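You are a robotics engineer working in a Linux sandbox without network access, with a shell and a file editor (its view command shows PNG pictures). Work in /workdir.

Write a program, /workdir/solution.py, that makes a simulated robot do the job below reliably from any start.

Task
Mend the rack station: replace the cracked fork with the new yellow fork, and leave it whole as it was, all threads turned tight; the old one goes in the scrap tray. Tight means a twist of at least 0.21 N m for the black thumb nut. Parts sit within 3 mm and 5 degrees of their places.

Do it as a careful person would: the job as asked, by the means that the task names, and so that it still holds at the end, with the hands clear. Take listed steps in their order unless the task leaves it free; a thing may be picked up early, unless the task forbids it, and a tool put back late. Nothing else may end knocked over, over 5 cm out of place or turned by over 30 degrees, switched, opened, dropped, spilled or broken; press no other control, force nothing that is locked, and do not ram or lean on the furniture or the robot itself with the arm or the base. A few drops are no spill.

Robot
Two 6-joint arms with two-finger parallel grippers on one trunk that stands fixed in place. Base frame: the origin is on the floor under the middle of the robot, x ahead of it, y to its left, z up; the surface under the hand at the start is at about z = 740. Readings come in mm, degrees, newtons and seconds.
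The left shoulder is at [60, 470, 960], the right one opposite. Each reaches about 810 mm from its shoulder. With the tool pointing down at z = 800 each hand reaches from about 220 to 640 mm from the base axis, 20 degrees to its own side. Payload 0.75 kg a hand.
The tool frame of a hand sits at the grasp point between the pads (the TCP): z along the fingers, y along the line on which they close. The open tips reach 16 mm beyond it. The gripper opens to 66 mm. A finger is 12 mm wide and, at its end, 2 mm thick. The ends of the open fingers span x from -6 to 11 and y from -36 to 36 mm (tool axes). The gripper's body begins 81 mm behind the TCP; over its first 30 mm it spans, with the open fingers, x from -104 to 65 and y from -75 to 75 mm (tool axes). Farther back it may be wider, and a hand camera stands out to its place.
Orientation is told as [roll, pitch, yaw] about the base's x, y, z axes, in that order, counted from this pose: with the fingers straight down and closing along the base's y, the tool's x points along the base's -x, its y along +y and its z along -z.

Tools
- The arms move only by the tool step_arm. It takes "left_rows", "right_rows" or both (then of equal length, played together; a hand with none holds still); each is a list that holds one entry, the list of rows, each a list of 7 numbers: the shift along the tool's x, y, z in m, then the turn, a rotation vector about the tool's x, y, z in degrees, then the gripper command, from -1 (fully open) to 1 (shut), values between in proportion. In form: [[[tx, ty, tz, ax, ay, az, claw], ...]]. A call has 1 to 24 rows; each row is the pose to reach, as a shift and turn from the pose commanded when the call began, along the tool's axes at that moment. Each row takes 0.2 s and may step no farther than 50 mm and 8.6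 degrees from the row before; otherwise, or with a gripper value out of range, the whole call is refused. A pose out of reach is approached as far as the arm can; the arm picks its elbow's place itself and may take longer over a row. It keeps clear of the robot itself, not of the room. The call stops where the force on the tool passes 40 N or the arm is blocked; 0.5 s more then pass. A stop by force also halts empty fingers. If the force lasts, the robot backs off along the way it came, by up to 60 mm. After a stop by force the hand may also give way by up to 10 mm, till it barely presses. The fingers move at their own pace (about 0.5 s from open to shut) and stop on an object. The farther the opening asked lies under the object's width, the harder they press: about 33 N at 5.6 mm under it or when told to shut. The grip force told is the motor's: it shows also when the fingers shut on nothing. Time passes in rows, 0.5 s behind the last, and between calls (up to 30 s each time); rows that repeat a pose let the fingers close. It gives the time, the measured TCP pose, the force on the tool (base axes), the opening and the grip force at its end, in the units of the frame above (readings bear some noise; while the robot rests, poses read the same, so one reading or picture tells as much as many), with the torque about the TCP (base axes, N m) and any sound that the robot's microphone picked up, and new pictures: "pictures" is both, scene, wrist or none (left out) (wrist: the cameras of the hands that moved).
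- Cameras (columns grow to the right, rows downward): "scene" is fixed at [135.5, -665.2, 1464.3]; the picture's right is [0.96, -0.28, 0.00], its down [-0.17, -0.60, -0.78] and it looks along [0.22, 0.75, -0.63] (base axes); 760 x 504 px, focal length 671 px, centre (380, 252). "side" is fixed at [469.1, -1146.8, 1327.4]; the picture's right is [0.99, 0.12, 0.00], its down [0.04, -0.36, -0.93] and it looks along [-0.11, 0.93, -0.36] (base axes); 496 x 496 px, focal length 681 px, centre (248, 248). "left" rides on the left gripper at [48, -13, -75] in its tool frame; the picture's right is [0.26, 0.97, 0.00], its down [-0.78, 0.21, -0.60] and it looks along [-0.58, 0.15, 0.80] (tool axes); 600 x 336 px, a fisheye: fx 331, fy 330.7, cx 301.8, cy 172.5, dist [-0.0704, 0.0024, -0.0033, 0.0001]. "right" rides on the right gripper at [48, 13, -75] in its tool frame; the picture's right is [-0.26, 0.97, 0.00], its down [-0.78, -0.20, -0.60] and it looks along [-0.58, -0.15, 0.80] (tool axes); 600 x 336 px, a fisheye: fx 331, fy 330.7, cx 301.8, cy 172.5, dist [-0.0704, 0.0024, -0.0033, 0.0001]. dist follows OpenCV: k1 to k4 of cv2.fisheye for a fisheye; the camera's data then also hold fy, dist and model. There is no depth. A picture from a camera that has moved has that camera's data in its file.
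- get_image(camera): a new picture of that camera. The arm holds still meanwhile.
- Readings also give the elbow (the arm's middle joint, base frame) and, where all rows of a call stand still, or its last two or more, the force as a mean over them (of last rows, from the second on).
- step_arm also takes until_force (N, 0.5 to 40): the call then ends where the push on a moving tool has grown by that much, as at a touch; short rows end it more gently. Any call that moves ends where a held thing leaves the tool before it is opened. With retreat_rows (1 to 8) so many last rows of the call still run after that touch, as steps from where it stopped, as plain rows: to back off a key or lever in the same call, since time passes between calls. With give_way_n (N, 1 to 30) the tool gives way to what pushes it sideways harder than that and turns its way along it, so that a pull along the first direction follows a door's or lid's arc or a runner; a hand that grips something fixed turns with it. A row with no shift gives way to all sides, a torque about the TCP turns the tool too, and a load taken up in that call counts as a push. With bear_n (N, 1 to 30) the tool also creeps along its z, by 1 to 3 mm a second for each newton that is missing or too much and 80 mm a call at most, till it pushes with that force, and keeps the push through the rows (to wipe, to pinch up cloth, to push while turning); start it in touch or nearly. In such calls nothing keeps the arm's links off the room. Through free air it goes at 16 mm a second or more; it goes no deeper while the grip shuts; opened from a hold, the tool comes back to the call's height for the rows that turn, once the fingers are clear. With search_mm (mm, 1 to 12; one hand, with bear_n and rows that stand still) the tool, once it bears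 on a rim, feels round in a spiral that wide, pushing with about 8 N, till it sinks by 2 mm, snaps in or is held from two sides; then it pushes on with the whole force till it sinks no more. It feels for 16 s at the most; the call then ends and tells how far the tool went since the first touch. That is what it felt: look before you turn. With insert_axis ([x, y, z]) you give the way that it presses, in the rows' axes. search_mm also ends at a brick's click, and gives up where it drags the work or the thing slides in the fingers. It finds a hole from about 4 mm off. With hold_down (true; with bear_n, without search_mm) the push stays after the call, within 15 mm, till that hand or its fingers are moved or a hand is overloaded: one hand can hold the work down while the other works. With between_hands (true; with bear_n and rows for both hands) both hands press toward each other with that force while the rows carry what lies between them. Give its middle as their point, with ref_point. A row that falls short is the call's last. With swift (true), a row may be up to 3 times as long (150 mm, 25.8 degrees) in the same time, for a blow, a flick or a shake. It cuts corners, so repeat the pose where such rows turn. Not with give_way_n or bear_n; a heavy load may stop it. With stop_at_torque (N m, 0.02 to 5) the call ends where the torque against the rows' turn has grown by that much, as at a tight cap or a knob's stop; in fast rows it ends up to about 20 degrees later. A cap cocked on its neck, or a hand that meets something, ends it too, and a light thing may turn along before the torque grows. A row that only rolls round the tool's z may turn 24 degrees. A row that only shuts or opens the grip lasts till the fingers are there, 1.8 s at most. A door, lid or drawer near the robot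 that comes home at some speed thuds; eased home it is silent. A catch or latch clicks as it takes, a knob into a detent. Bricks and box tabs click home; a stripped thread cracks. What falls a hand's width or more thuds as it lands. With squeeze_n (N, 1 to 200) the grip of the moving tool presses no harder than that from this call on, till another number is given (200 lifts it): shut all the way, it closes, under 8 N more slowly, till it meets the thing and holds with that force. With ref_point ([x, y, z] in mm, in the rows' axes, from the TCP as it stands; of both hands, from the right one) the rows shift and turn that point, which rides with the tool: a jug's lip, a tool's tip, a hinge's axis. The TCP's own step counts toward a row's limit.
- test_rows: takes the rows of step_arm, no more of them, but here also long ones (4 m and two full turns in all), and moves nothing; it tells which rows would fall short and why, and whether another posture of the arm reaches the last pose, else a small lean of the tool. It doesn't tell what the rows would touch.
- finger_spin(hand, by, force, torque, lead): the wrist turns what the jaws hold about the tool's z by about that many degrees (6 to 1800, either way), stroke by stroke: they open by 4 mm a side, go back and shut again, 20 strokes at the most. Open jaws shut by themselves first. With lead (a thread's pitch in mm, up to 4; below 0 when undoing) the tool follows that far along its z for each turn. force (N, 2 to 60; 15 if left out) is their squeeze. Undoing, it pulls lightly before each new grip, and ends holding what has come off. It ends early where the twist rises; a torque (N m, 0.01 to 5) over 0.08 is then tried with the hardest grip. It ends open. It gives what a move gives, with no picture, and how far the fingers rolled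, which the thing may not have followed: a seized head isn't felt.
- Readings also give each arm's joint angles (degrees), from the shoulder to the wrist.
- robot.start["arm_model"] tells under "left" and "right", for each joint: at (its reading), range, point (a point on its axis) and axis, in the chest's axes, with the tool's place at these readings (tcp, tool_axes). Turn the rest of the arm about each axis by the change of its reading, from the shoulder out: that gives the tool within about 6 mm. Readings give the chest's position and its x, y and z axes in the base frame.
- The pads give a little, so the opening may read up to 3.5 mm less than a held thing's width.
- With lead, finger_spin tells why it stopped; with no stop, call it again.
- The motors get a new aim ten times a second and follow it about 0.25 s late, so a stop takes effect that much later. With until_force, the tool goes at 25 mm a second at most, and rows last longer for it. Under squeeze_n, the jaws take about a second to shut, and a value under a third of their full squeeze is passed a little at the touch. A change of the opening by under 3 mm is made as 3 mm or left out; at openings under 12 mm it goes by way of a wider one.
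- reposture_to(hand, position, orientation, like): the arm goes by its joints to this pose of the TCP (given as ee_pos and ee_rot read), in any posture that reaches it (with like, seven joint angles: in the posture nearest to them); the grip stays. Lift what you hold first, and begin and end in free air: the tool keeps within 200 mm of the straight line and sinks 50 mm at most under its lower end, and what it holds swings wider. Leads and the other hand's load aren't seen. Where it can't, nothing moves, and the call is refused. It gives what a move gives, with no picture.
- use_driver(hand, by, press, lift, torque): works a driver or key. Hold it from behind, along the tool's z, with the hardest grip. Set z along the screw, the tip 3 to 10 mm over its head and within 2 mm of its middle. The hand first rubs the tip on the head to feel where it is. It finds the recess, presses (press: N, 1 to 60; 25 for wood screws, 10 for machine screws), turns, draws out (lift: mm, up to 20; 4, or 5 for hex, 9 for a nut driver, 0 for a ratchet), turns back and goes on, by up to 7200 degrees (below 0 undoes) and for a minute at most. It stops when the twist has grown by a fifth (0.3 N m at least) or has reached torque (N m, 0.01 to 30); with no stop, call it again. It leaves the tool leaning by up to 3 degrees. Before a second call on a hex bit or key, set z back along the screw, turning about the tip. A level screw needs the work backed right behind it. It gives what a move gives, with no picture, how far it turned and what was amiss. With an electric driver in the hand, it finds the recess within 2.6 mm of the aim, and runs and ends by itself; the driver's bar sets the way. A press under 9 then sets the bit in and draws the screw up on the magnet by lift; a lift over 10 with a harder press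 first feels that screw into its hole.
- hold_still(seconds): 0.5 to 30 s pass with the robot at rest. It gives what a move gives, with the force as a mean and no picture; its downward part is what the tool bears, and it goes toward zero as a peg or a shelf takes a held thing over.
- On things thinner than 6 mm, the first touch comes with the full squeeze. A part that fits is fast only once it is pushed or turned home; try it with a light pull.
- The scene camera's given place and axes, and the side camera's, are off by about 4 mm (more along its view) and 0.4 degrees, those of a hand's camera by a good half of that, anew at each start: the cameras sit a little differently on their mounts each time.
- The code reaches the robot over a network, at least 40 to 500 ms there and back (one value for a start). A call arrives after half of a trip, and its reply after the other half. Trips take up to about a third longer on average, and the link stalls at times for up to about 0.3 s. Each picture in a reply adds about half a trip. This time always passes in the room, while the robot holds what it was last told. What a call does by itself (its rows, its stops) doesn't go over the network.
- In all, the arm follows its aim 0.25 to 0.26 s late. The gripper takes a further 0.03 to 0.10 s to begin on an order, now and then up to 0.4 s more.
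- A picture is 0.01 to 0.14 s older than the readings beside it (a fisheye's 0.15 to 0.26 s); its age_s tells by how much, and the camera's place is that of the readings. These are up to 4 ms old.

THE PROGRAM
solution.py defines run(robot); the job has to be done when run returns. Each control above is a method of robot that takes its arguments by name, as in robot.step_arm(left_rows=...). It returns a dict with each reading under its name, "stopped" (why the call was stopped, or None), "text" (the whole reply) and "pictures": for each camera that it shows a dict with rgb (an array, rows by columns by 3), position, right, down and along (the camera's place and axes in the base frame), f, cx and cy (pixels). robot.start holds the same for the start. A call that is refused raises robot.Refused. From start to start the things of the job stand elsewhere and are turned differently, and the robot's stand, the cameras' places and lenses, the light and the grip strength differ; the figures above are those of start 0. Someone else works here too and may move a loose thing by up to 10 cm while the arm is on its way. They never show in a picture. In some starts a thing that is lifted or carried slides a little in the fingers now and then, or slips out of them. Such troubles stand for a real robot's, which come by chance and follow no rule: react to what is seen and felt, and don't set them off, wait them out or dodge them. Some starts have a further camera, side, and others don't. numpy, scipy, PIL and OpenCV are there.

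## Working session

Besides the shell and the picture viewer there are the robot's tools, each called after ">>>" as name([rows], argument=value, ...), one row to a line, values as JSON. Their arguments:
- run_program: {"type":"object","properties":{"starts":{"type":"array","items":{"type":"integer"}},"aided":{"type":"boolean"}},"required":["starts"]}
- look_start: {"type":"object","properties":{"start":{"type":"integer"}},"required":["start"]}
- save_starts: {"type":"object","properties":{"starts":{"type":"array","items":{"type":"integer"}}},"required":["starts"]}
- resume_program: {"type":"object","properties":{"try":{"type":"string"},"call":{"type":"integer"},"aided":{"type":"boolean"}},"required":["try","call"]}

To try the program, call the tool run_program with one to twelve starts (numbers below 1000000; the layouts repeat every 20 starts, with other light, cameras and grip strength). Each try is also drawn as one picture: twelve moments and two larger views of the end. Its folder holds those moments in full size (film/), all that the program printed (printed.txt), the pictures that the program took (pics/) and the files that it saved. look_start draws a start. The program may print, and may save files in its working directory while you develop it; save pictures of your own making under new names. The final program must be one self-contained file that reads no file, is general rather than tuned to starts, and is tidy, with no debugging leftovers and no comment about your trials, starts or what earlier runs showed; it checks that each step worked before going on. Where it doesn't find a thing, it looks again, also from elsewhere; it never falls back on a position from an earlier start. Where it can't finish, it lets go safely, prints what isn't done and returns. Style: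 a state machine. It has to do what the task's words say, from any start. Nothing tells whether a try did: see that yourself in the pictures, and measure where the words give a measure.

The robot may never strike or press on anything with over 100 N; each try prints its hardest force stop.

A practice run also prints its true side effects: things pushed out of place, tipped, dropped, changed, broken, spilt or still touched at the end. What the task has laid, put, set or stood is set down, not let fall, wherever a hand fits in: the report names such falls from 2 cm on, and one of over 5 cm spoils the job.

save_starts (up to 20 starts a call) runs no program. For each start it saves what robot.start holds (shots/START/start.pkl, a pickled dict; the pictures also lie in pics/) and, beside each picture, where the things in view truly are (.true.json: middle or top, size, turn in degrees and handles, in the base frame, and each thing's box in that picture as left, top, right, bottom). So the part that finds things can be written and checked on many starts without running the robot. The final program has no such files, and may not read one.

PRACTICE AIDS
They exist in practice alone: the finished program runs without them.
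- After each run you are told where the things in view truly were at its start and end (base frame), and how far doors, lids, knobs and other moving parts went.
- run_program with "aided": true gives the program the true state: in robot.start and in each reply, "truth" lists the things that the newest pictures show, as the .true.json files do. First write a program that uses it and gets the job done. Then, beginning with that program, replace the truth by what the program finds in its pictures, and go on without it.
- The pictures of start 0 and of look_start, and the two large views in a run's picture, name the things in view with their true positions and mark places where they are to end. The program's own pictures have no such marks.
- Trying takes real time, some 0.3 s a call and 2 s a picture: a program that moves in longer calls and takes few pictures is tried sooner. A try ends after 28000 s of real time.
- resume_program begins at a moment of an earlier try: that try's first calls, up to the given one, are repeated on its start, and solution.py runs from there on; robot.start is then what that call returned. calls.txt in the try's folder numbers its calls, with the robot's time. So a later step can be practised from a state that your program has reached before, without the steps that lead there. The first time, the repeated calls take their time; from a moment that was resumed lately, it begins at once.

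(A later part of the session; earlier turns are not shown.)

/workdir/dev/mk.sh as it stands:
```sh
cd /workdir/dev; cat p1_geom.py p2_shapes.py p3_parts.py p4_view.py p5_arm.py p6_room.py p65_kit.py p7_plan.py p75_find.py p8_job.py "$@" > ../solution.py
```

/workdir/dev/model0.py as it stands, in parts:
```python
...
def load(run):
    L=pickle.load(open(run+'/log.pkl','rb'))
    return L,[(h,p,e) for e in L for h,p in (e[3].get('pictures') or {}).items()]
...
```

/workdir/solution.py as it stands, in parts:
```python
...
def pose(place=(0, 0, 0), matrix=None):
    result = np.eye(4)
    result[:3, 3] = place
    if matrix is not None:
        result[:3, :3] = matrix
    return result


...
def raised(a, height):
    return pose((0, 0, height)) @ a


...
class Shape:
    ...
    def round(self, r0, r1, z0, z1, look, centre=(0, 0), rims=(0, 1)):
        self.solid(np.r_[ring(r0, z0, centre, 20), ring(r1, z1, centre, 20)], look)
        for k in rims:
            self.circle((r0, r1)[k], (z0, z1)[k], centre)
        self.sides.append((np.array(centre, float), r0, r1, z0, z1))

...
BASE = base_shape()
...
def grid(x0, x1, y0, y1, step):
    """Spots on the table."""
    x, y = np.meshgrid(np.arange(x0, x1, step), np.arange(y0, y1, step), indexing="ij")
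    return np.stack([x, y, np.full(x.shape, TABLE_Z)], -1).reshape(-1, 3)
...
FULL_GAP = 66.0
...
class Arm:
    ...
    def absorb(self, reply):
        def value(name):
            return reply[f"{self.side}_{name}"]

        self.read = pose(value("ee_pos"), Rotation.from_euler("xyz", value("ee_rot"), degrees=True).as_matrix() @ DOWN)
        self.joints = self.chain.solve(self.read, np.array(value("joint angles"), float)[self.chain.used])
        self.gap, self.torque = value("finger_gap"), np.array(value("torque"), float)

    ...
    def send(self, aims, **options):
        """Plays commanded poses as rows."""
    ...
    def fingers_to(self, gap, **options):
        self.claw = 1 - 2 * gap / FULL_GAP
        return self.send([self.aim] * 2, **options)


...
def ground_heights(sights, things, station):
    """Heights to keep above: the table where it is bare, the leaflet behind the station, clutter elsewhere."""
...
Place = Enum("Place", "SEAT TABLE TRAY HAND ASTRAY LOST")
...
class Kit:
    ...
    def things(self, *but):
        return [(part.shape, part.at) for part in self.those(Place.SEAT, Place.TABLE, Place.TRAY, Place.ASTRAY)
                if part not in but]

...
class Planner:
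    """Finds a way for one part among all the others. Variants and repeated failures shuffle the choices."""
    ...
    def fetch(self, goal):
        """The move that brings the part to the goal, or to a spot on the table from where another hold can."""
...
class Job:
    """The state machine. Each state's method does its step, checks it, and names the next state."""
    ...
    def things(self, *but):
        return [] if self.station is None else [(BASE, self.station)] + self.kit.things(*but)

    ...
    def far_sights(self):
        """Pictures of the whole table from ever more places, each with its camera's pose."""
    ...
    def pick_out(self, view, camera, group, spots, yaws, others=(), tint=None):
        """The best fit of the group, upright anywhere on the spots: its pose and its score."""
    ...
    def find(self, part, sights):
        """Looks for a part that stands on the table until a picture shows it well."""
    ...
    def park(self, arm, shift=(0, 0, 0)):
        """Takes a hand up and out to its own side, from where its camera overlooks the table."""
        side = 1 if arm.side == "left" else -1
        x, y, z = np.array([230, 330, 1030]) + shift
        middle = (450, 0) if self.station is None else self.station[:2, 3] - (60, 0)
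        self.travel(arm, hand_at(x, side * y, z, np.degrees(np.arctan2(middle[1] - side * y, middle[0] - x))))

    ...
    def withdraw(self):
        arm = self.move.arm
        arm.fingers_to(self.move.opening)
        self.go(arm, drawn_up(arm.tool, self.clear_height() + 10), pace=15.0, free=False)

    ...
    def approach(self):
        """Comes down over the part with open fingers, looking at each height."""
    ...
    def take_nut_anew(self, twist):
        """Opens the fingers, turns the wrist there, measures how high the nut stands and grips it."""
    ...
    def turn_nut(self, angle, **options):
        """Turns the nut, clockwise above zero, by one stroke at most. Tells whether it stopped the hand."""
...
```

View /workdir/v/a.png

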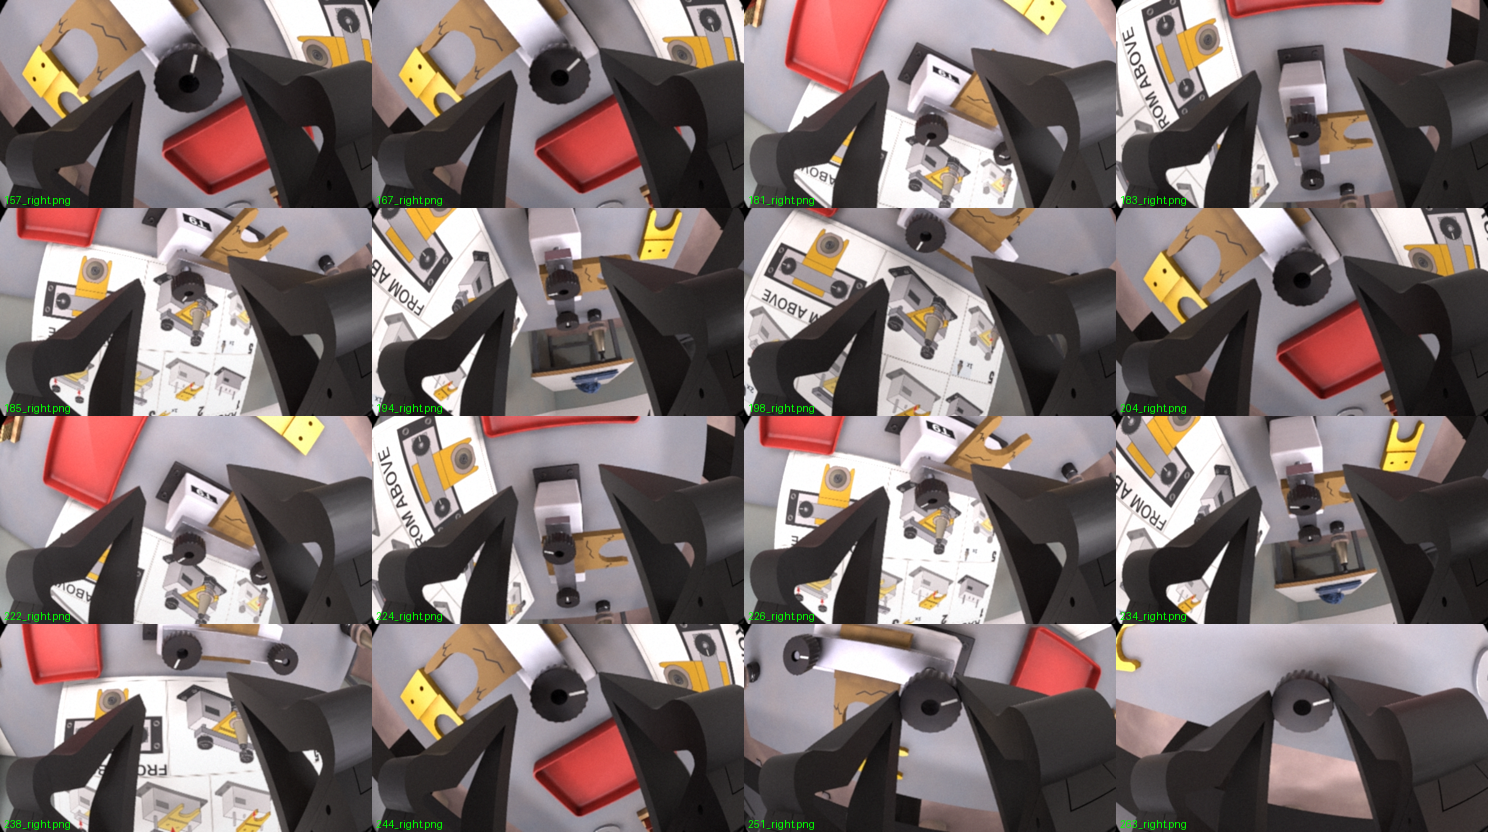

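View /workdir/v/b.png

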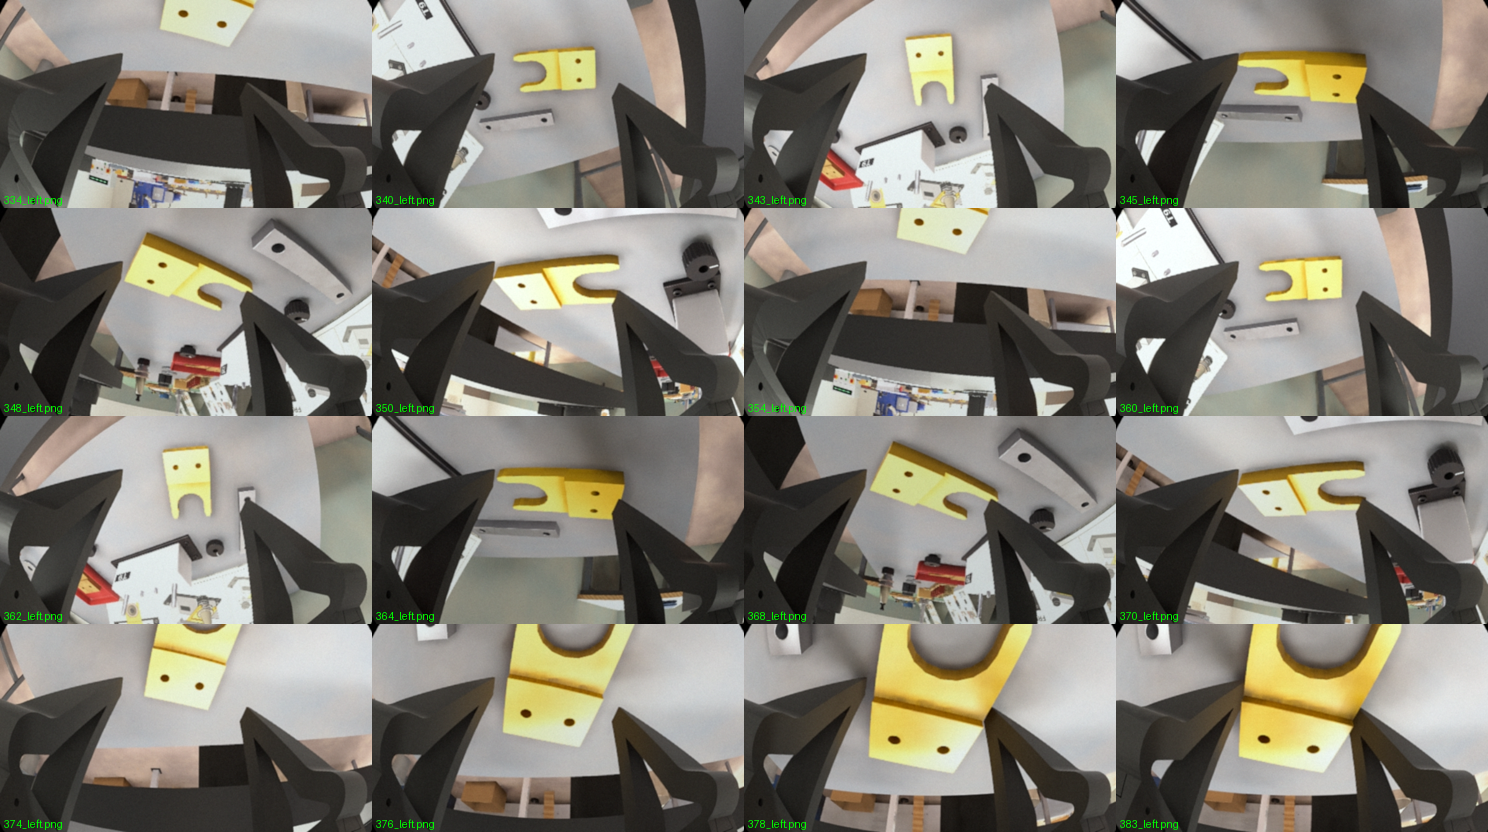

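```bash
cd /workdir && cat dev/p5_arm.py | sed -n '/^class Arm/,$p'; grep -n "EXP" -A12 runs/057_start74/solution.py | head -5; ls runs/057_start74; cat runs/057_start74/out.txt | tail -12; ls dev
```

```text
class Arm:
    """One arm. Poses given to it are true ones; it allows for its own misreading and its joints' friction."""

    def __init__(self, robot, side):
        self.robot, self.side = robot, side
        start = robot.start
        u, _, v = np.linalg.svd(np.array(start["chest axes"], float).T)
        self.chain = Chain(start["arm_model"][side], pose(start["chest position"], u @ v))
        self.absorb(start)
        self.aim = self.read.copy()
        self.claw = -1.0
        self.sag = SAG.copy()
        self.lead = np.zeros(6)
        self.bias = np.zeros(18)
        self.bias_doubt = spread(1.5, 1, 1, 2.5, 2.5, 2, 10, 10, 3, 1, 1, 1.5, *WANDER)
        self.last_seen = self.read.copy()
        view = View(start["pictures"][side])
        self.mount = inv(locate(view, fingers(self.gap), inv(view.told) @ self.read, MOUNT_DOUBT).at)

    def absorb(self, reply):
        def value(name):
            return reply[f"{self.side}_{name}"]

        self.read = pose(value("ee_pos"), Rotation.from_euler("xyz", value("ee_rot"), degrees=True).as_matrix() @ DOWN)
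        self.joints = self.chain.solve(self.read, np.array(value("joint angles"), float)[self.chain.used])
        self.gap, self.torque = value("finger_gap"), np.array(value("torque"), float)

    # What the arm reads against where it is.

    def bias_map(self, joints):
        return np.c_[self.chain.forward(joints)[1], np.eye(6), np.eye(6)]

    @property
    def tool(self):
        return nudge(self.read, self.bias_map(self.joints) @ self.bias)

    @property
    def camera(self):
        return self.tool @ self.mount

    def as_read(self, target):
        read, joints = target, self.chain.seed(target)
        for _ in range(3):
            joints = self.chain.solve(read, joints)
            read = nudge(target, -self.bias_map(joints) @ self.bias)
        return read

    def wander(self):
        """Lets the local part of the misreading fade with the way travelled."""
        step = between(self.last_seen, self.read)
        kept = np.exp(-(1.0 + np.linalg.norm(step[:3]) + np.linalg.norm(step[3:])) / 150)
        fade = np.r_[np.ones(12), np.full(6, kept)]
        self.bias *= fade
        self.bias_doubt *= np.outer(fade, fade)
        self.bias_doubt[12:, 12:] += (1 - kept ** 2) * spread(*WANDER)
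        self.last_seen = self.read.copy()

    def tool_doubt(self):
        mapping = self.bias_map(self.joints)
        return mapping @ self.bias_doubt @ mapping.T

    def learn(self, tool, doubt):
        """Takes in that the tool is at this pose, which leaves this doubt."""
        mapping = self.bias_map(self.joints)
        before = self.tool_doubt()
        gain = self.bias_doubt @ mapping.T @ np.linalg.inv(before)
        self.bias = self.bias + gain @ (between(self.read, tool) - mapping @ self.bias)
        self.bias_doubt = self.bias_doubt - gain @ (before - doubt) @ gain.T

    # Seeing.

    def look(self):
        view = View(self.robot.get_image(camera=self.side)["pictures"][self.side])
        view.blockers = seen_from(self.mount, fingers(self.gap))
        self.wander()
        return view

    def sight(self, view, group, at, doubt=np.zeros((6, 6)), others=(), least=0.5):
        """Finds a group near the pose at, and learns from that where the tool is. Gives its pose and the fit."""
        tool, own = self.tool, self.tool_doubt()
        back = inv(self.camera)
        turned = np.kron(np.eye(2), back[:3, :3])
        lever = np.eye(6)
        lever[:3, 3:] = np.radians(1) * np.cross(np.eye(3), at[:3, 3] - tool[:3, 3]).T
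        moved = -turned @ lever
        prior = moved @ own @ moved.T + turned @ doubt @ turned.T
        fit = locate(view, group, back @ at, prior, seen_from(self.camera, others))
        if fit.score < least:
            return None, fit
        known = np.linalg.inv(prior)
        at = nudge(at, doubt @ turned.T @ known @ between(back @ at, fit.at))
        gain = own @ moved.T @ known
        self.learn(at @ inv(self.mount @ fit.at), own - gain @ (prior - fit.doubt) @ gain.T)
        return at, fit

    # Moving.

    def within_reach(self, target, lift=0.0):
        """The target, leant about the fingertips as little as lets the arm reach it and a lift above it."""
        high = raised(target, lift)
        spare = WRIST_REACH + self.chain.stretch(high) - self.chain.stretch(self.as_read(high))
        axis = unit(np.cross(target[:3, 3] - self.chain.shoulder, UP))
        for lean in np.arange(0, 45, 0.5):
            leant = nudge(target @ TIPS, np.r_[0, 0, 0, lean * axis]) @ inv(TIPS)
            if self.chain.stretch(raised(leant, lift)) <= spare:
                break
        return leant

    def joints_at(self, read):
        joints = self.chain.solve(read, self.chain.seed(read))
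        joints[5] = wrap(joints[5])
        return joints

    def reaches(self, target, lift):
        """Whether the target and a lift above it lie within the arm's length and its joints' ranges."""
        if self.chain.stretch(raised(target, lift)) > WRIST_REACH + 25:
            return False
        read = self.as_read(raised(target, lift))
        joints = self.joints_at(read)
        low, high = self.chain.limits.T + JOINT_MARGIN * np.array([[1], [-1]])
        return self.chain.stretch(read) <= WRIST_REACH + 1 and bool(np.all((joints > low) & (joints < high)))

    def send(self, aims, **options):
        """Plays commanded poses as rows."""
        rows = []
        for aim in aims:
            step = inv(self.aim) @ aim
            rows.append([*map(float, step[:3, 3] / 1000), *map(float, turn_of(step)), float(self.claw)])
        reply = self.robot.step_arm(**{f"{self.side}_rows": [rows]}, **options)
        self.absorb(reply)
        self.aim = self.read if reply["stopped"] or "out of reach" in reply["text"] else aims[-1]
        return reply

    def play_joints(self, path):
        """Plays commanded joint angles, in as many rows and calls as they need."""
        aims, last = [], self.aim
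        for joints in path:
            step = between(last, self.chain.forward(joints)[0])
            count = int(max(np.linalg.norm(step[:3]) / 48, np.linalg.norm(step[3:]) / 8.2)) + 1
            aims += [nudge(last, step * (k + 1) / count) for k in range(count)]
            last = aims[-1]
        for k in range(0, len(aims), 24):
            reply = self.send(aims[k:k + 24])
            if self.aim is self.read:
                break
        return reply

    def follow(self, way, free=True, fade=1.0):
        """Goes through these joint angles, each joint led by its friction's play; free moves teach the sag."""
        begin, path = self.joints, []
        for before, joints in zip([begin, *way], way):
            self.lead = np.clip(fade * self.lead + (joints - before) / 0.1, -1, 1)
            path.append(joints + self.sag + STRETCH_SAG / np.sin(np.radians(joints[2] / 2)) + self.lead * PLAY)
        reply = self.play_joints(path)
        if free and not reply["stopped"]:
            short = way[-1] - self.joints
            self.sag += 0.5 * short / max(1.0, np.abs(short).max() / 1.5)
        return reply

    def course(self, begin, end, pace):
        """Read poses on the straight way, with the wrist turning the way that its range allows, and staying bent."""
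        first, last = self.joints_at(begin), self.joints_at(end)
        twist = self.chain.clockwise * (last[5] - first[5])
        step = between(begin, end @ rolled(-twist))
        count = int(max(np.linalg.norm(step[:3]) / pace, np.linalg.norm(step[3:] + twist * end[:3, 2]) / 7)) + 1
        shares = [*np.arange(1, count) / count, 1 - 0.4 / count, 1 - 0.1 / count, 1, 1]
        if abs(last[3] - first[3]) > 45:
            return [pose(begin[:3, 3] + share * step[:3], self.chain.forward(first + share * (last - first))[0][:3, :3])
                    for share in shares]
        return [nudge(begin, step * share) @ rolled(twist * share) for share in shares]

    def way_through(self, reads):
        way = [self.joints]
        for read in reads:
            way.append(self.chain.solve(read, way[-1]))
        return way[1:]

    def go(self, target, pace=30.0, free=True, wiggle=0.0):
        """Goes straight to the target by pace a row, the wrist circling by wiggle degrees on the way."""
        way = self.way_through(self.course(self.read, self.as_read(self.within_reach(target)), pace))
        for k in range(len(way) - 3):
            way[k] = way[k] + wiggle * np.array([0, 0, 0, np.cos(1.1 * k), np.sin(1.1 * k), 2 * np.sin(0.7 * k)])
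        return self.follow(way, free)

    def settle(self, target, flat, height):
        """Lands on the target anew until it is met within flat and height, which widen try by try. Tells if it is."""
        goal = self.as_read(target)
        for slack in (1, 1, 1.2, 1.4, 1.7, 2.0, 2.3, 2.6):
            miss = between(self.read, goal) / slack
            if np.linalg.norm(miss[:2]) <= flat and abs(miss[2]) <= height and np.abs(miss[3:]).max() <= flat:
                return True
            if self.follow(self.way_through(raised(goal, rise) for rise in SOFT_LANDING), fade=0.8)["stopped"]:
                break
        return False

    @property
    def twist(self):
        """Where the wrist stands in its range, clockwise from above."""
        return self.chain.clockwise * self.joints[5]

    def roll(self, angle, pace=23.0, rest=0, **options):
        """Turns the wrist alone, clockwise from above for angles above zero, and rests for so many rows."""
        count = int(abs(angle) / pace) + 1
        aims = [self.aim @ rolled(angle * (k + 1) / count) for k in range(count)]
        reply = self.send(aims + aims[-1:] * rest, **options)
        if reply["stopped"]:
            self.follow([self.joints], free=False)
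        return reply

    @property
    def resistance(self):
        """The torque against a clockwise turn of the wrist."""
        return -self.torque @ self.read[:3, 2]

    def fingers_to(self, gap, **options):
        self.claw = 1 - 2 * gap / FULL_GAP
        return self.send([self.aim] * 2, **options)


def hand_at(x, y, z, yaw, lean=0.0):
    """The tool pointing down, its fingers swung by lean away from its camera's side."""
    return upright(x, y, z, yaw) @ tipped(-lean) @ pose(matrix=DOWN)


def pinch_at(x, y, z, yaw, lean=0.0):
    """The same, with the middle of the fingertips at that place."""
    return hand_at(x, y, z, yaw, lean) @ pose((-3.5, 0, -14))


def drawn_up(tool, height):
    """The tool moved upward along the faces of its fingers."""
    return pose(height * unit(UP - tool[2, 1] * tool[:3, 1])) @ tool


2381:SNAPS={}; STATE=''; EXP=None; FIX=lambda J:None
2382-exec(open('/workdir/dev/opts.py').read())
2383-def run(robot):
2384-    global REC,JOB
2385-    try:
calls.txt
film
film.png
ground.png
log.pkl
out.txt
pics
printed.txt
snaps.pkl
solution.py
797   roll 3 got 2.8 T 0.47 e5 1.3 z 119.98 gap 28.40
798   roll 3 got 2.3 T 0.55 e5 2.0 z 120.06 gap 28.40
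800 INSPECT
806 RETIRE
807 JOB DONE 2 [] []
807 == the left nut right grip [] ~5 585 SEAT -> TABLE [-119.9  -75.2] t=1875
830 END off the left nut 0:9 0:13 0:22 0:22 -1:29 -1:36 -2:33 -4:31 -6:27 -8:24 -10:19 -12:18
843 END on the left nut -10:27 -8:28 -7:36 -5:32 -3:41 -1:46 1:46
845 == the right nut right grip [] ~0 544 SEAT -> TABLE [-104.9  -90.2] t=1938
867 END off the right nut 0:22 -1:29 -1:36 -1:41 -1:48 -3:45 -5:40 -7:34 -9:29 -11:28 -13:21
878 END on the right nut -13:28 -12:28 -10:29 -8:35 -7:36 -6:44 -4:51
880 END t=1992 setbacks 2 
ba0.py
bak
base.py
base0.py
cal1.pkl
calfinger.py
calfork.py
calh2.py
calholder.py
calstation.py
clear.py
dr.sh
dry.py
ends.py
ev.sh
evalfind.py
evalset.py
final_052.py
final_058.py
hev.py
hev2.py
hev3.py
holder_items.pkl
hset.pkl
hset.py
ims.py
kin0.py
lint.py
mc.py
mk.sh
mkset.py
model0.py
mont.py
ny.py
o.sh
old
opts.py
ov.py
p1_geom.py
p2_shapes.py
p3_parts.py
p4_view.py
p5_arm.py
p65_kit.py
p6_room.py
p75_find.py
p7_plan.py
p8_job.py
parmodel.py
pics.py
r.sh
rec.py
samp.py
samples.pkl
sev.pkl
sev.py
sev2.py
sev3.py
slips.py
slst.py
sub.py
sv.py
t.py
tq.py
tr.py
vis0.py
worlds.pkl
x1.py
x2.py
xdrop.py
xdrop1.py
xh.py
xh2.py
xp.py
xt.py
```

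>>> save_starts(starts=[110,111,112,113,114,115,116,117,118,119])

```text
shots/110: start.pkl, pics/000_scene.true.json, pics/000_right.true.json, pics/000_left.true.json, pics/000_side.true.json
shots/111: start.pkl, pics/000_scene.true.json, pics/000_right.true.json, pics/000_left.true.json, pics/000_side.true.json
shots/112: start.pkl, pics/000_scene.true.json, pics/000_right.true.json, pics/000_left.true.json, pics/000_side.true.json
shots/113: start.pkl, pics/000_scene.true.json, pics/000_right.true.json, pics/000_left.true.json, pics/000_side.true.json
shots/114: start.pkl, pics/000_scene.true.json, pics/000_right.true.json, pics/000_left.true.json, pics/000_side.true.json
shots/115: start.pkl, pics/000_scene.true.json, pics/000_right.true.json, pics/000_left.true.json, pics/000_side.true.json
shots/116: start.pkl, pics/000_scene.true.json, pics/000_right.true.json, pics/000_left.true.json, pics/000_side.true.json
shots/117: start.pkl, pics/000_scene.true.json, pics/000_right.true.json, pics/000_left.true.json, pics/000_side.true.json
shots/118: start.pkl, pics/000_scene.true.json, pics/000_right.true.json, pics/000_left.true.json, pics/000_side.true.json
shots/119: start.pkl, pics/000_scene.true.json, pics/000_right.true.json, pics/000_left.true.json, pics/000_side.true.json
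```

```bash
cd /workdir && cat > dev/endprobe.py <<'E'


# ---- probe: twist needed to loosen each nut at the end of an earlier try ----
import pickle as _pk, glob as _glob, json as _json
class _R:
    def __init__(s,r,start): s.__dict__.update(r=r,start=start,truth=None)
    def __getattr__(s,n):
        a=getattr(s.r,n)
        if n=='Refused': return a
        def f(**k):
            res=a(**k)
            if res.get('truth'): s.__dict__['truth']=res['truth']
            return res
        return f
def run(robot):
    now=robot.start
    r=robot.get_image(camera='scene'); cam=np.array(r['pictures']['scene']['position'])
    starts={p.split('/')[-2]:_pk.load(open(p,'rb')) for p in _glob.glob('/workdir/shots/1[1-9][0-9]/start.pkl')}
    S=min(starts,key=lambda k:np.linalg.norm(np.array(starts[k]['pictures']['scene']['position'])-cam))
    R=_R(robot,starts[S]); J=Job(R); kit=J.kit
    for arm in J.arms:
        arm.absorb(robot.hold_still(seconds=0.5)); arm.aim=arm.read.copy()
        for _ in range(4):
            if arm.send([raised(arm.aim,8*(k+1)) for k in range(4)],until_force=0.5)['stopped']: break
        else: print('no stop',arm.side)
        arm.fingers_to(FULL_GAP); arm.last_seen=arm.read.copy()
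    seated=[kit.new_fork,kit.bar,*kit.nuts,kit.holder]
    for arm in J.arms: J.park(arm)
    group=[(BASE,pose())]+[(p.shape,p.seat) for p in seated]
    for view,camera in J.far_sights():
        at,score=J.pick_out(view,camera,group,grid(280,640,-300,300,5),range(-30,31,10))
        if score>.52: J.station=at; break
    for p in seated: p.place,p.at,p.tight,p.run_down,p.bears=Place.SEAT,J.station@p.seat,True,True,True
    sights=J.far_sights(); first=list(islice(sights,3)); J.find(kit.tray,chain(first,sights))
    kit.old_fork.place,kit.old_fork.at=Place.TRAY,raised(kit.tray.at,4)
    J.ground=ground_heights(first,J.things(),J.station)
    for nut in kit.nuts:
        J.move=Planner(nut,kit,J.arms,J.station,J.ground).fetch(Place.TABLE); J.approach(); arm=J.move.arm
        J.take_nut_anew(100); out=[]
        for _ in range(12):
            J.turn_nut(-2); out.append(-float(arm.resistance))
            if len(out)>4 and out[-1]<max(out)-.05: break
        J.turn_nut(4); on=[]
        for _ in range(14):
            J.turn_nut(2); on.append(float(arm.resistance))
            if on[-1]>.45: break
        J.withdraw()
        print(S,nut.name,'loosens at %.2f'%max(out),' '.join('%d'%round(100*t) for t in out),'| back to %.2f'%on[-1])
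E
sh dev/mk.sh endprobe.py; for s in 110 111 112 113 114 115 116 117 118 119; do tail -1 runs/058_start$s/calls.txt; done
```

```text
746 1499.5 s step_arm
792 1842.6 s step_arm
789 1762.8 s step_arm
773 1668.3 s step_arm
748 1413.6 s step_arm
732 1319.5 s step_arm
734 1768.9 s step_arm
712 1370.0 s step_arm
839 1733.3 s step_arm
817 1605.0 s step_arm
```

>>> resume_program(try="058_start110", call=746)

```text
start 110: the program ran to its end; ended at 1596 s after 63 calls; force stops 0; side effects: none; picture: runs/060_start110/film.png
truly, at the start (base frame, mm): yellow fork middle [400.0, 101.0, 747.0], turned 114.0 degrees; clamp bar middle [455.0, -60.0, 830.0], turned -90.0 degrees; empty tool holder middle [395.0, -60.0, 831.0], turned -90.0 degrees; black thumb nut middle [455.0, -12.0, 845.0], turned -90.0 degrees; black thumb nut middle [455.0, -108.0, 845.0], turned -90.0 degrees; cracked fork middle [425.0, -60.0, 817.0], turned -90.0 degrees; fork scrap top [440.0, -260.0, 744.0], turned -90.0 degrees; scrap tray middle [440.0, -260.0, 752.0], turned -90.0 degrees; rack station leaflet middle [637.0, -60.0, 873.0], turned -90.0 degrees; long sanding strip middle [460.0, -430.0, 763.0], turned 0.0 degrees; flange disc middle [355.0, -430.0, 744.0], turned -90.0 degrees; long sanding strip middle [460.0, -468.0, 763.0], turned 0.0 degrees; long sanding strip middle [460.0, -506.0, 763.0], turned 0.0 degrees; flange disc middle [355.0, -520.0, 744.0], turned -90.0 degrees; long strip rack middle [460.0, -525.0, 747.0], turned -90.0 degrees; long sanding strip middle [460.0, -544.0, 763.0], turned 0.0 degrees
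truly, at the end (base frame, mm): yellow fork middle [425.0, -59.0, 817.0], turned -90.0 degrees; clamp bar middle [455.0, -61.0, 830.0], turned -90.0 degrees; empty tool holder middle [396.0, -60.0, 831.0], turned -91.0 degrees; black thumb nut middle [455.0, -12.0, 845.0], turned 37.0 degrees; black thumb nut middle [455.0, -108.0, 845.0], turned -1.0 degrees; cracked fork middle [438.0, -261.0, 751.0], turned -90.0 degrees; fork scrap top [439.0, -263.0, 744.0], turned -90.0 degrees; rack station leaflet middle [637.0, -60.0, 873.0], turned -90.0 degrees; scrap tray middle [439.0, -263.0, 752.0], turned -90.0 degrees; long sanding strip middle [460.0, -430.0, 763.0], turned 0.0 degrees
110 the right nut loosens at 0.40 23 9 13 21 26 34 32 40 35 33 | back to 0.47
110 the left nut loosens at 0.31 31 26 25 17 12 | back to 0.47
```

>>> resume_program(try="058_start113", call=773)

```text
start 113: the program ran to its end; ended at 1800 s after 80 calls; force stops 0; side effects: none; picture: runs/061_start113/film.png
truly, at the start (base frame, mm): yellow fork middle [332.0, 199.0, 747.0], turned -132.0 degrees; clamp bar middle [405.0, -10.0, 830.0], turned -90.0 degrees; empty tool holder middle [345.0, -10.0, 831.0], turned -90.0 degrees; black thumb nut middle [405.0, 38.0, 845.0], turned -90.0 degrees; black thumb nut middle [405.0, -58.0, 845.0], turned -90.0 degrees; cracked fork middle [375.0, -10.0, 817.0], turned -90.0 degrees; fork scrap top [390.0, -210.0, 744.0], turned -90.0 degrees; scrap tray middle [390.0, -210.0, 752.0], turned -90.0 degrees; rack station leaflet middle [587.0, -10.0, 873.0], turned -90.0 degrees; long sanding strip middle [410.0, -380.0, 763.0], turned 0.0 degrees; flange disc middle [305.0, -380.0, 744.0], turned -90.0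 degrees; long sanding strip middle [410.0, -418.0, 763.0], turned 0.0 degrees; long sanding strip middle [410.0, -456.0, 763.0], turned 0.0 degrees; flange disc middle [305.0, -470.0, 744.0], turned -90.0 degrees; long strip rack middle [410.0, -475.0, 747.0], turned -90.0 degrees
truly, at the end (base frame, mm): yellow fork middle [375.0, -10.0, 817.0], turned -90.0 degrees; clamp bar middle [405.0, -11.0, 830.0], turned -90.0 degrees; empty tool holder middle [346.0, -10.0, 831.0], turned -91.0 degrees; black thumb nut middle [405.0, 38.0, 845.0], turned -49.0 degrees; black thumb nut middle [405.0, -58.0, 845.0], turned -71.0 degrees; cracked fork middle [386.0, -211.0, 751.0], turned -90.0 degrees; fork scrap top [390.0, -213.0, 744.0], turned -90.0 degrees; rack station leaflet middle [587.0, -10.0, 873.0], turned -90.0 degrees; scrap tray middle [390.0, -213.0, 752.0], turned -90.0 degrees; flange disc middle [305.0, -380.0, 744.0], turned -90.0 degrees; long sanding strip middle [410.0, -380.0, 763.0], turned 0.0 degrees; flange disc middle [305.0, -470.0, 744.0], turned -90.0 degrees; long sanding strip middle [410.0, -418.0, 763.0], turned 0.0 degrees; long sanding strip middle [410.0, -456.0, 763.0], turned 0.0 degrees; long sanding strip middle [410.0, -494.0, 763.0], turned 0.0 degrees; slotted hub middle [295.0, -560.0, 758.0], turned -90.0 degrees
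113 the right nut loosens at 0.46 46 44 37 28 12 | back to 0.17
113 the left nut loosens at 0.35 35 30 30 25 23 | back to 0.47
```

>>> resume_program(try="058_start114", call=748)

```text
start 114: the program ran to its end; ended at 1531 s after 77 calls; force stops 0; side effects: none; picture: runs/062_start114/film.png
truly, at the start (base frame, mm): yellow fork middle [430.0, 118.0, 747.0], turned 133.0 degrees; clamp bar middle [505.0, -110.0, 830.0], turned -90.0 degrees; empty tool holder middle [445.0, -110.0, 831.0], turned -90.0 degrees; black thumb nut middle [505.0, -62.0, 845.0], turned -90.0 degrees; black thumb nut middle [505.0, -158.0, 845.0], turned -90.0 degrees; cracked fork middle [475.0, -110.0, 817.0], turned -90.0 degrees; fork scrap top [490.0, -310.0, 744.0], turned -90.0 degrees
truly, at the end (base frame, mm): yellow fork middle [475.0, -110.0, 817.0], turned -90.0 degrees; clamp bar middle [506.0, -109.0, 830.0], turned -90.0 degrees; empty tool holder middle [446.0, -110.0, 831.0], turned -91.0 degrees; black thumb nut middle [505.0, -62.0, 845.0], turned -12.0 degrees; black thumb nut middle [505.0, -158.0, 845.0], turned -8.0 degrees; cracked fork middle [484.0, -311.0, 751.0], turned -90.0 degrees; fork scrap top [490.0, -312.0, 744.0], turned -90.0 degrees; rack station leaflet middle [687.0, -110.0, 873.0], turned -90.0 degrees; scrap tray middle [490.0, -312.0, 752.0], turned -90.0 degrees; long sanding strip middle [510.0, -480.0, 763.0], turned 0.0 degrees
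114 the right nut loosens at 0.37 37 35 31 31 26 | back to 0.51
114 the left nut loosens at 0.36 19 11 14 23 36 36 26 | back to 0.48
```

>>> resume_program(try="058_start115", call=732)

```text
start 115: the program ran to its end; ended at 1431 s after 84 calls; force stops 0; side effects: none; picture: runs/063_start115/film.png
truly, at the start (base frame, mm): yellow fork middle [446.0, 273.0, 747.0], turned -57.0 degrees; clamp bar middle [455.0, 90.0, 830.0], turned -90.0 degrees; empty tool holder middle [395.0, 90.0, 831.0], turned -90.0 degrees; black thumb nut middle [455.0, 138.0, 845.0], turned -90.0 degrees; black thumb nut middle [455.0, 42.0, 845.0], turned -90.0 degrees; cracked fork middle [425.0, 90.0, 817.0], turned -90.0 degrees; fork scrap top [440.0, -110.0, 744.0], turned -90.0 degrees; scrap tray middle [440.0, -110.0, 752.0], turned -90.0 degrees; flange disc middle [355.0, -280.0, 744.0], turned -90.0 degrees; long sanding strip middle [460.0, -280.0, 763.0], turned 0.0 degrees; rack station leaflet middle [637.0, 90.0, 873.0], turned -90.0 degrees; long sanding strip middle [460.0, -318.0, 763.0], turned 0.0 degrees; long sanding strip middle [460.0, -356.0, 763.0], turned 0.0 degrees; flange disc middle [355.0, -370.0, 744.0], turned -90.0 degrees; long strip rack middle [460.0, -375.0, 747.0], turned -90.0 degrees; long sanding strip middle [460.0, -394.0, 763.0], turned 0.0 degrees
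truly, at the end (base frame, mm): yellow fork middle [425.0, 90.0, 817.0], turned -90.0 degrees; clamp bar middle [455.0, 89.0, 830.0], turned -90.0 degrees; empty tool holder middle [395.0, 90.0, 831.0], turned -91.0 degrees; black thumb nut middle [455.0, 138.0, 845.0], turned -42.0 degrees; black thumb nut middle [455.0, 42.0, 845.0], turned -23.0 degrees; cracked fork middle [425.0, -110.0, 751.0], turned -75.0 degrees; fork scrap top [440.0, -110.0, 744.0], turned -90.0 degrees; rack station leaflet middle [637.0, 90.0, 873.0], turned -90.0 degrees; scrap tray middle [440.0, -110.0, 752.0], turned -90.0 degrees; flange disc middle [355.0, -280.0, 744.0], turned -90.0 degrees; flange disc middle [355.0, -370.0, 744.0], turned -90.0 degrees; slotted hub middle [345.0, -460.0, 758.0], turned -90.0 degrees; long sanding strip middle [460.0, -318.0, 763.0], turned 0.0 degrees; long sanding strip middle [460.0, -356.0, 763.0], turned 0.0 degrees; long sanding strip middle [460.0, -280.0, 763.0], turned 0.0 degrees; long sanding strip middle [460.0, -394.0, 763.0], turned 0.0 degrees
115 the right nut loosens at 0.37 37 31 33 29 25 | back to 0.46
115 the left nut loosens at 0.45 45 43 40 41 16 | back to 0.10
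```

>>> resume_program(try="058_start116", call=734)

```text
start 116: the program ran to its end; ended at 1921 s after 76 calls; force stops 0; side effects: none; picture: runs/064_start116/film.png
truly, at the start (base frame, mm): yellow fork middle [347.0, 228.0, 747.0], turned -45.0 degrees; clamp bar middle [455.0, 40.0, 830.0], turned -90.0 degrees; empty tool holder middle [395.0, 40.0, 831.0], turned -90.0 degrees; black thumb nut middle [455.0, 88.0, 845.0], turned -90.0 degrees; black thumb nut middle [455.0, -8.0, 845.0], turned -90.0 degrees; cracked fork middle [425.0, 40.0, 817.0], turned -90.0 degrees; fork scrap top [440.0, -160.0, 744.0], turned -90.0 degrees; scrap tray middle [440.0, -160.0, 752.0], turned -90.0 degrees; rack station leaflet middle [637.0, 40.0, 873.0], turned -90.0 degrees; flange disc middle [355.0, -330.0, 744.0], turned -90.0 degrees; long sanding strip middle [460.0, -330.0, 763.0], turned 0.0 degrees; long sanding strip middle [460.0, -368.0, 763.0], turned 0.0 degrees; long sanding strip middle [460.0, -406.0, 763.0], turned 0.0 degrees; flange disc middle [355.0, -420.0, 744.0], turned -90.0 degrees
truly, at the end (base frame, mm): yellow fork middle [425.0, 40.0, 817.0], turned -90.0 degrees; clamp bar middle [456.0, 39.0, 830.0], turned -90.0 degrees; empty tool holder middle [396.0, 40.0, 831.0], turned -90.0 degrees; black thumb nut middle [455.0, 88.0, 845.0], turned -86.0 degrees; black thumb nut middle [455.0, -8.0, 845.0], turned 39.0 degrees; cracked fork middle [436.0, -159.0, 751.0], turned -89.0 degrees; fork scrap top [440.0, -160.0, 744.0], turned -90.0 degrees; rack station leaflet middle [637.0, 40.0, 873.0], turned -90.0 degrees; scrap tray middle [440.0, -160.0, 752.0], turned -90.0 degrees; flange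 disc middle [355.0, -330.0, 744.0], turned -90.0 degrees; flange disc middle [355.0, -420.0, 744.0], turned -90.0 degrees; slotted hub middle [345.0, -510.0, 758.0], turned -90.0 degrees; long sanding strip middle [460.0, -330.0, 763.0], turned 0.0 degrees; long sanding strip middle [460.0, -368.0, 763.0], turned 0.0 degrees; long sanding strip middle [460.0, -406.0, 763.0], turned 0.0 degrees; long sanding strip middle [460.0, -444.0, 763.0], turned 0.0 degrees
116 the right nut loosens at 0.35 35 22 28 24 19 | back to 0.50
116 the left nut loosens at 0.27 27 23 6 13 20 | back to 0.45
```

>>> resume_program(try="058_start117", call=712)

```text
start 117: the program ran to its end; ended at 1478 s after 71 calls; force stops 0; side effects: none; picture: runs/065_start117/film.png
truly, at the start (base frame, mm): yellow fork middle [312.0, 188.0, 747.0], turned -143.0 degrees; clamp bar middle [405.0, 40.0, 830.0], turned -90.0 degrees; empty tool holder middle [345.0, 40.0, 831.0], turned -90.0 degrees; black thumb nut middle [405.0, 88.0, 845.0], turned -90.0 degrees; black thumb nut middle [405.0, -8.0, 845.0], turned -90.0 degrees; cracked fork middle [375.0, 40.0, 817.0], turned -90.0 degrees; fork scrap top [390.0, -160.0, 744.0], turned -90.0 degrees; scrap tray middle [390.0, -160.0, 752.0], turned -90.0 degrees; rack station leaflet middle [587.0, 40.0, 873.0], turned -90.0 degrees; long sanding strip middle [410.0, -330.0, 763.0], turned 0.0 degrees; flange disc middle [305.0, -330.0, 744.0], turned -90.0 degrees; long sanding strip middle [410.0, -368.0, 763.0], turned 0.0 degrees; long sanding strip middle [410.0, -406.0, 763.0], turned 0.0 degrees; flange disc middle [305.0, -420.0, 744.0], turned -90.0 degrees; long strip rack middle [410.0, -425.0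, 747.0], turned -90.0 degrees
truly, at the end (base frame, mm): yellow fork middle [375.0, 40.0, 817.0], turned -90.0 degrees; clamp bar middle [405.0, 41.0, 830.0], turned -90.0 degrees; empty tool holder middle [346.0, 40.0, 831.0], turned -91.0 degrees; black thumb nut middle [405.0, 88.0, 845.0], turned -2.0 degrees; black thumb nut middle [405.0, -8.0, 845.0], turned -116.0 degrees; cracked fork middle [387.0, -158.0, 751.0], turned -90.0 degrees; fork scrap top [390.0, -160.0, 744.0], turned -90.0 degrees; rack station leaflet middle [587.0, 40.0, 873.0], turned -90.0 degrees; scrap tray middle [390.0, -160.0, 752.0], turned -90.0 degrees; flange disc middle [305.0, -330.0, 744.0], turned -90.0 degrees; flange disc middle [305.0, -420.0, 744.0], turned -90.0 degrees; long sanding strip middle [410.0, -330.0, 763.0], turned 0.0 degrees; long sanding strip middle [410.0, -368.0, 763.0], turned 0.0 degrees; long sanding strip middle [410.0, -406.0, 763.0], turned 0.0 degrees; slotted hub middle [295.0, -510.0, 758.0], turned -90.0 degrees; long sanding strip middle [410.0, -444.0, 763.0], turned 0.0 degrees
117 the right nut loosens at 0.41 19 29 34 40 41 40 32 | back to 0.47
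117 the left nut loosens at 0.35 25 23 23 8 22 27 35 32 27 | back to 0.45
```

>>> resume_program(try="058_start112", call=789)

```text
start 112: the program ran to its end; ended at 1910 s after 82 calls; force stops 0; side effects: none; picture: runs/066_start112/film.png
truly, at the start (base frame, mm): yellow fork middle [318.0, 317.0, 747.0], turned -137.0 degrees; clamp bar middle [405.0, 90.0, 830.0], turned -90.0 degrees; empty tool holder middle [345.0, 90.0, 831.0], turned -90.0 degrees; black thumb nut middle [405.0, 138.0, 845.0], turned -90.0 degrees; black thumb nut middle [405.0, 42.0, 845.0], turned -90.0 degrees; cracked fork middle [375.0, 90.0, 817.0], turned -90.0 degrees; fork scrap top [390.0, -110.0, 744.0], turned -90.0 degrees; scrap tray middle [390.0, -110.0, 752.0], turned -90.0 degrees; long sanding strip middle [410.0, -280.0, 763.0], turned 0.0 degrees; flange disc middle [305.0, -280.0, 744.0], turned -90.0 degrees; long sanding strip middle [410.0, -318.0, 763.0], turned 0.0 degrees; rack station leaflet middle [591.0, 97.0, 873.0], turned -90.0 degrees; long sanding strip middle [410.0, -356.0, 763.0], turned 0.0 degrees; flange disc middle [305.0, -370.0, 744.0], turned -90.0 degrees; long strip rack middle [410.0, -375.0, 747.0], turned -90.0 degrees; long sanding strip middle [410.0, -394.0, 763.0], turned 0.0 degrees
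truly, at the end (base frame, mm): yellow fork middle [375.0, 90.0, 817.0], turned -90.0 degrees; clamp bar middle [405.0, 89.0, 830.0], turned -90.0 degrees; empty tool holder middle [346.0, 89.0, 831.0], turned -91.0 degrees; black thumb nut middle [405.0, 138.0, 845.0], turned -59.0 degrees; black thumb nut middle [405.0, 42.0, 845.0], turned -29.0 degrees; cracked fork middle [388.0, -107.0, 751.0], turned -89.0 degrees; fork scrap top [390.0, -110.0, 744.0], turned -90.0 degrees; rack station leaflet middle [591.0, 97.0, 873.0], turned -90.0 degrees; scrap tray middle [390.0, -110.0, 752.0], turned -90.0 degrees; flange disc middle [305.0, -280.0, 744.0], turned -90.0 degrees; flange disc middle [305.0, -370.0, 744.0], turned -90.0 degrees; slotted hub middle [295.0, -460.0, 758.0], turned -90.0 degrees; long sanding strip middle [410.0, -318.0, 763.0], turned 0.0 degrees; long sanding strip middle [410.0, -356.0, 763.0], turned 0.0 degrees; long sanding strip middle [410.0, -280.0, 763.0], turned 0.0 degrees; long sanding strip middle [410.0, -394.0, 763.0], turned 0.0 degrees
112 the right nut loosens at 0.36 36 31 27 24 20 | back to 0.45
112 the left nut loosens at 0.51 13 20 27 33 39 45 45 51 41 | back to 0.46
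```

>>> resume_program(try="058_start118", call=839)

```text
start 118: the program ran to its end; ended at 1863 s after 81 calls; force stops 0; side effects: none; picture: runs/067_start118/film.png
truly, at the start (base frame, mm): yellow fork middle [343.0, 65.0, 747.0], turned 69.0 degrees; clamp bar middle [455.0, -60.0, 830.0], turned -90.0 degrees; empty tool holder middle [395.0, -60.0, 831.0], turned -90.0 degrees; black thumb nut middle [455.0, -12.0, 845.0], turned -90.0 degrees; black thumb nut middle [455.0, -108.0, 845.0], turned -90.0 degrees; cracked fork middle [425.0, -60.0, 817.0], turned -90.0 degrees; fork scrap top [440.0, -260.0, 744.0], turned -90.0 degrees; scrap tray middle [440.0, -260.0, 752.0], turned -90.0 degrees; flange disc middle [355.0, -430.0, 744.0], turned -90.0 degrees; rack station leaflet middle [637.0, -60.0, 873.0], turned -90.0 degrees; long sanding strip middle [460.0, -430.0, 763.0], turned 0.0 degrees
truly, at the end (base frame, mm): yellow fork middle [425.0, -60.0, 817.0], turned -89.0 degrees; clamp bar middle [455.0, -60.0, 830.0], turned -90.0 degrees; empty tool holder middle [395.0, -61.0, 831.0], turned -89.0 degrees; black thumb nut middle [455.0, -12.0, 845.0], turned 21.0 degrees; black thumb nut middle [455.0, -108.0, 845.0], turned -25.0 degrees; cracked fork middle [434.0, -259.0, 751.0], turned -92.0 degrees; fork scrap top [440.0, -261.0, 744.0], turned -90.0 degrees; rack station leaflet middle [637.0, -60.0, 873.0], turned -90.0 degrees; scrap tray middle [440.0, -261.0, 752.0], turned -90.0 degrees; flange disc middle [355.0, -430.0, 744.0], turned -90.0 degrees; flange disc middle [355.0, -520.0, 744.0], turned -90.0 degrees; long sanding strip middle [460.0, -430.0, 763.0], turned 0.0 degrees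; long sanding strip middle [460.0, -468.0, 763.0], turned 0.0 degrees; long sanding strip middle [460.0, -506.0, 763.0], turned 0.0 degrees; slotted hub middle [345.0, -610.0, 758.0], turned -90.0 degrees; long sanding strip middle [460.0, -544.0, 763.0], turned 0.0 degrees
118 the right nut loosens at 0.35 35 31 25 17 10 | back to 0.11
118 the left nut loosens at 0.49 12 32 34 49 41 | back to 0.49
```

>>> resume_program(try="058_start119", call=817)

```text
start 119: the program ran to its end; ended at 1749 s after 88 calls; force stops 0; side effects: none; picture: runs/068_start119/film.png
truly, at the start (base frame, mm): yellow fork middle [292.0, 43.0, 747.0], turned 0.0 degrees; clamp bar middle [455.0, 40.0, 830.0], turned -90.0 degrees; empty tool holder middle [395.0, 40.0, 831.0], turned -90.0 degrees; black thumb nut middle [455.0, 88.0, 845.0], turned -90.0 degrees; black thumb nut middle [455.0, -8.0, 845.0], turned -90.0 degrees; cracked fork middle [425.0, 40.0, 817.0], turned -90.0 degrees; fork scrap top [440.0, -160.0, 744.0], turned -90.0 degrees; rack station leaflet middle [637.0, 40.0, 873.0], turned -90.0 degrees; scrap tray middle [440.0, -160.0, 752.0], turned -90.0 degrees; flange disc middle [355.0, -330.0, 744.0], turned -90.0 degrees; long sanding strip middle [460.0, -330.0, 763.0], turned 0.0 degrees
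truly, at the end (base frame, mm): yellow fork middle [425.0, 39.0, 817.0], turned -90.0 degrees; clamp bar middle [455.0, 40.0, 830.0], turned -90.0 degrees; empty tool holder middle [395.0, 39.0, 831.0], turned -90.0 degrees; black thumb nut middle [455.0, 88.0, 845.0], turned -45.0 degrees; black thumb nut middle [455.0, -8.0, 845.0], turned -97.0 degrees; cracked fork middle [437.0, -160.0, 751.0], turned -89.0 degrees; fork scrap top [439.0, -161.0, 744.0], turned -90.0 degrees; rack station leaflet middle [637.0, 40.0, 873.0], turned -90.0 degrees; scrap tray middle [439.0, -161.0, 752.0], turned -90.0 degrees; flange disc middle [355.0, -330.0, 744.0], turned -90.0 degrees; flange disc middle [355.0, -420.0, 744.0], turned -90.0 degrees; slotted hub middle [345.0, -510.0, 758.0], turned -90.0 degrees; long sanding strip middle [460.0, -330.0, 763.0], turned 0.0 degrees; long sanding strip middle [460.0, -368.0, 763.0], turned 0.0 degrees; long sanding strip middle [460.0, -406.0, 763.0], turned 0.0 degrees; long sanding strip middle [460.0, -444.0, 763.0], turned 0.0 degrees
119 the right nut loosens at 0.34 34 34 30 26 23 | back to 0.45
119 the left nut loosens at 0.48 48 39 34 29 23 | back to 0.46
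```

>>> resume_program(try="058_start111", call=792)

```text
start 111: the program ran to its end; ended at 1978 s after 77 calls; force stops 0; side effects: none; picture: runs/069_start111/film.png
truly, at the start (base frame, mm): yellow fork middle [416.0, 124.0, 747.0], turned 19.0 degrees; clamp bar middle [405.0, -60.0, 830.0], turned -90.0 degrees; empty tool holder middle [345.0, -60.0, 831.0], turned -90.0 degrees; black thumb nut middle [405.0, -12.0, 845.0], turned -90.0 degrees; black thumb nut middle [405.0, -108.0, 845.0], turned -90.0 degrees; cracked fork middle [375.0, -60.0, 817.0], turned -90.0 degrees; fork scrap top [390.0, -260.0, 744.0], turned -90.0 degrees; scrap tray middle [390.0, -260.0, 752.0], turned -90.0 degrees; rack station leaflet middle [587.0, -60.0, 873.0], turned -90.0 degrees; long sanding strip middle [410.0, -430.0, 763.0], turned 0.0 degrees; flange disc middle [305.0, -430.0, 744.0], turned -90.0 degrees; long sanding strip middle [410.0, -468.0, 763.0], turned 0.0 degrees; long sanding strip middle [410.0, -506.0, 763.0], turned 0.0 degrees; long strip rack middle [410.0, -525.0, 747.0], turned -90.0 degrees; long sanding strip middle [410.0, -544.0, 763.0], turned 0.0 degrees; flange disc middle [305.0, -520.0, 744.0], turned -90.0 degrees
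truly, at the end (base frame, mm): yellow fork middle [375.0, -60.0, 817.0], turned -90.0 degrees; clamp bar middle [404.0, -61.0, 830.0], turned -90.0 degrees; empty tool holder middle [345.0, -60.0, 831.0], turned -91.0 degrees; black thumb nut middle [405.0, -12.0, 845.0], turned -88.0 degrees; black thumb nut middle [405.0, -108.0, 845.0], turned 5.0 degrees; cracked fork middle [388.0, -260.0, 751.0], turned -92.0 degrees; fork scrap top [390.0, -260.0, 744.0], turned -90.0 degrees; rack station leaflet middle [590.0, -60.0, 873.0], turned -91.0 degrees; scrap tray middle [390.0, -260.0, 752.0], turned -90.0 degrees; long sanding strip middle [410.0, -430.0, 763.0], turned 0.0 degrees
111 the right nut loosens at 0.43 9 14 25 33 39 43 37 | back to 0.49
111 the left nut loosens at 0.58 45 56 58 53 53 48 | back to 0.26
```

```bash
cd /workdir && printf 'def run(robot):\n    robot.get_image(camera="scene")\n' > solution.py
```

```text
(no output)
```

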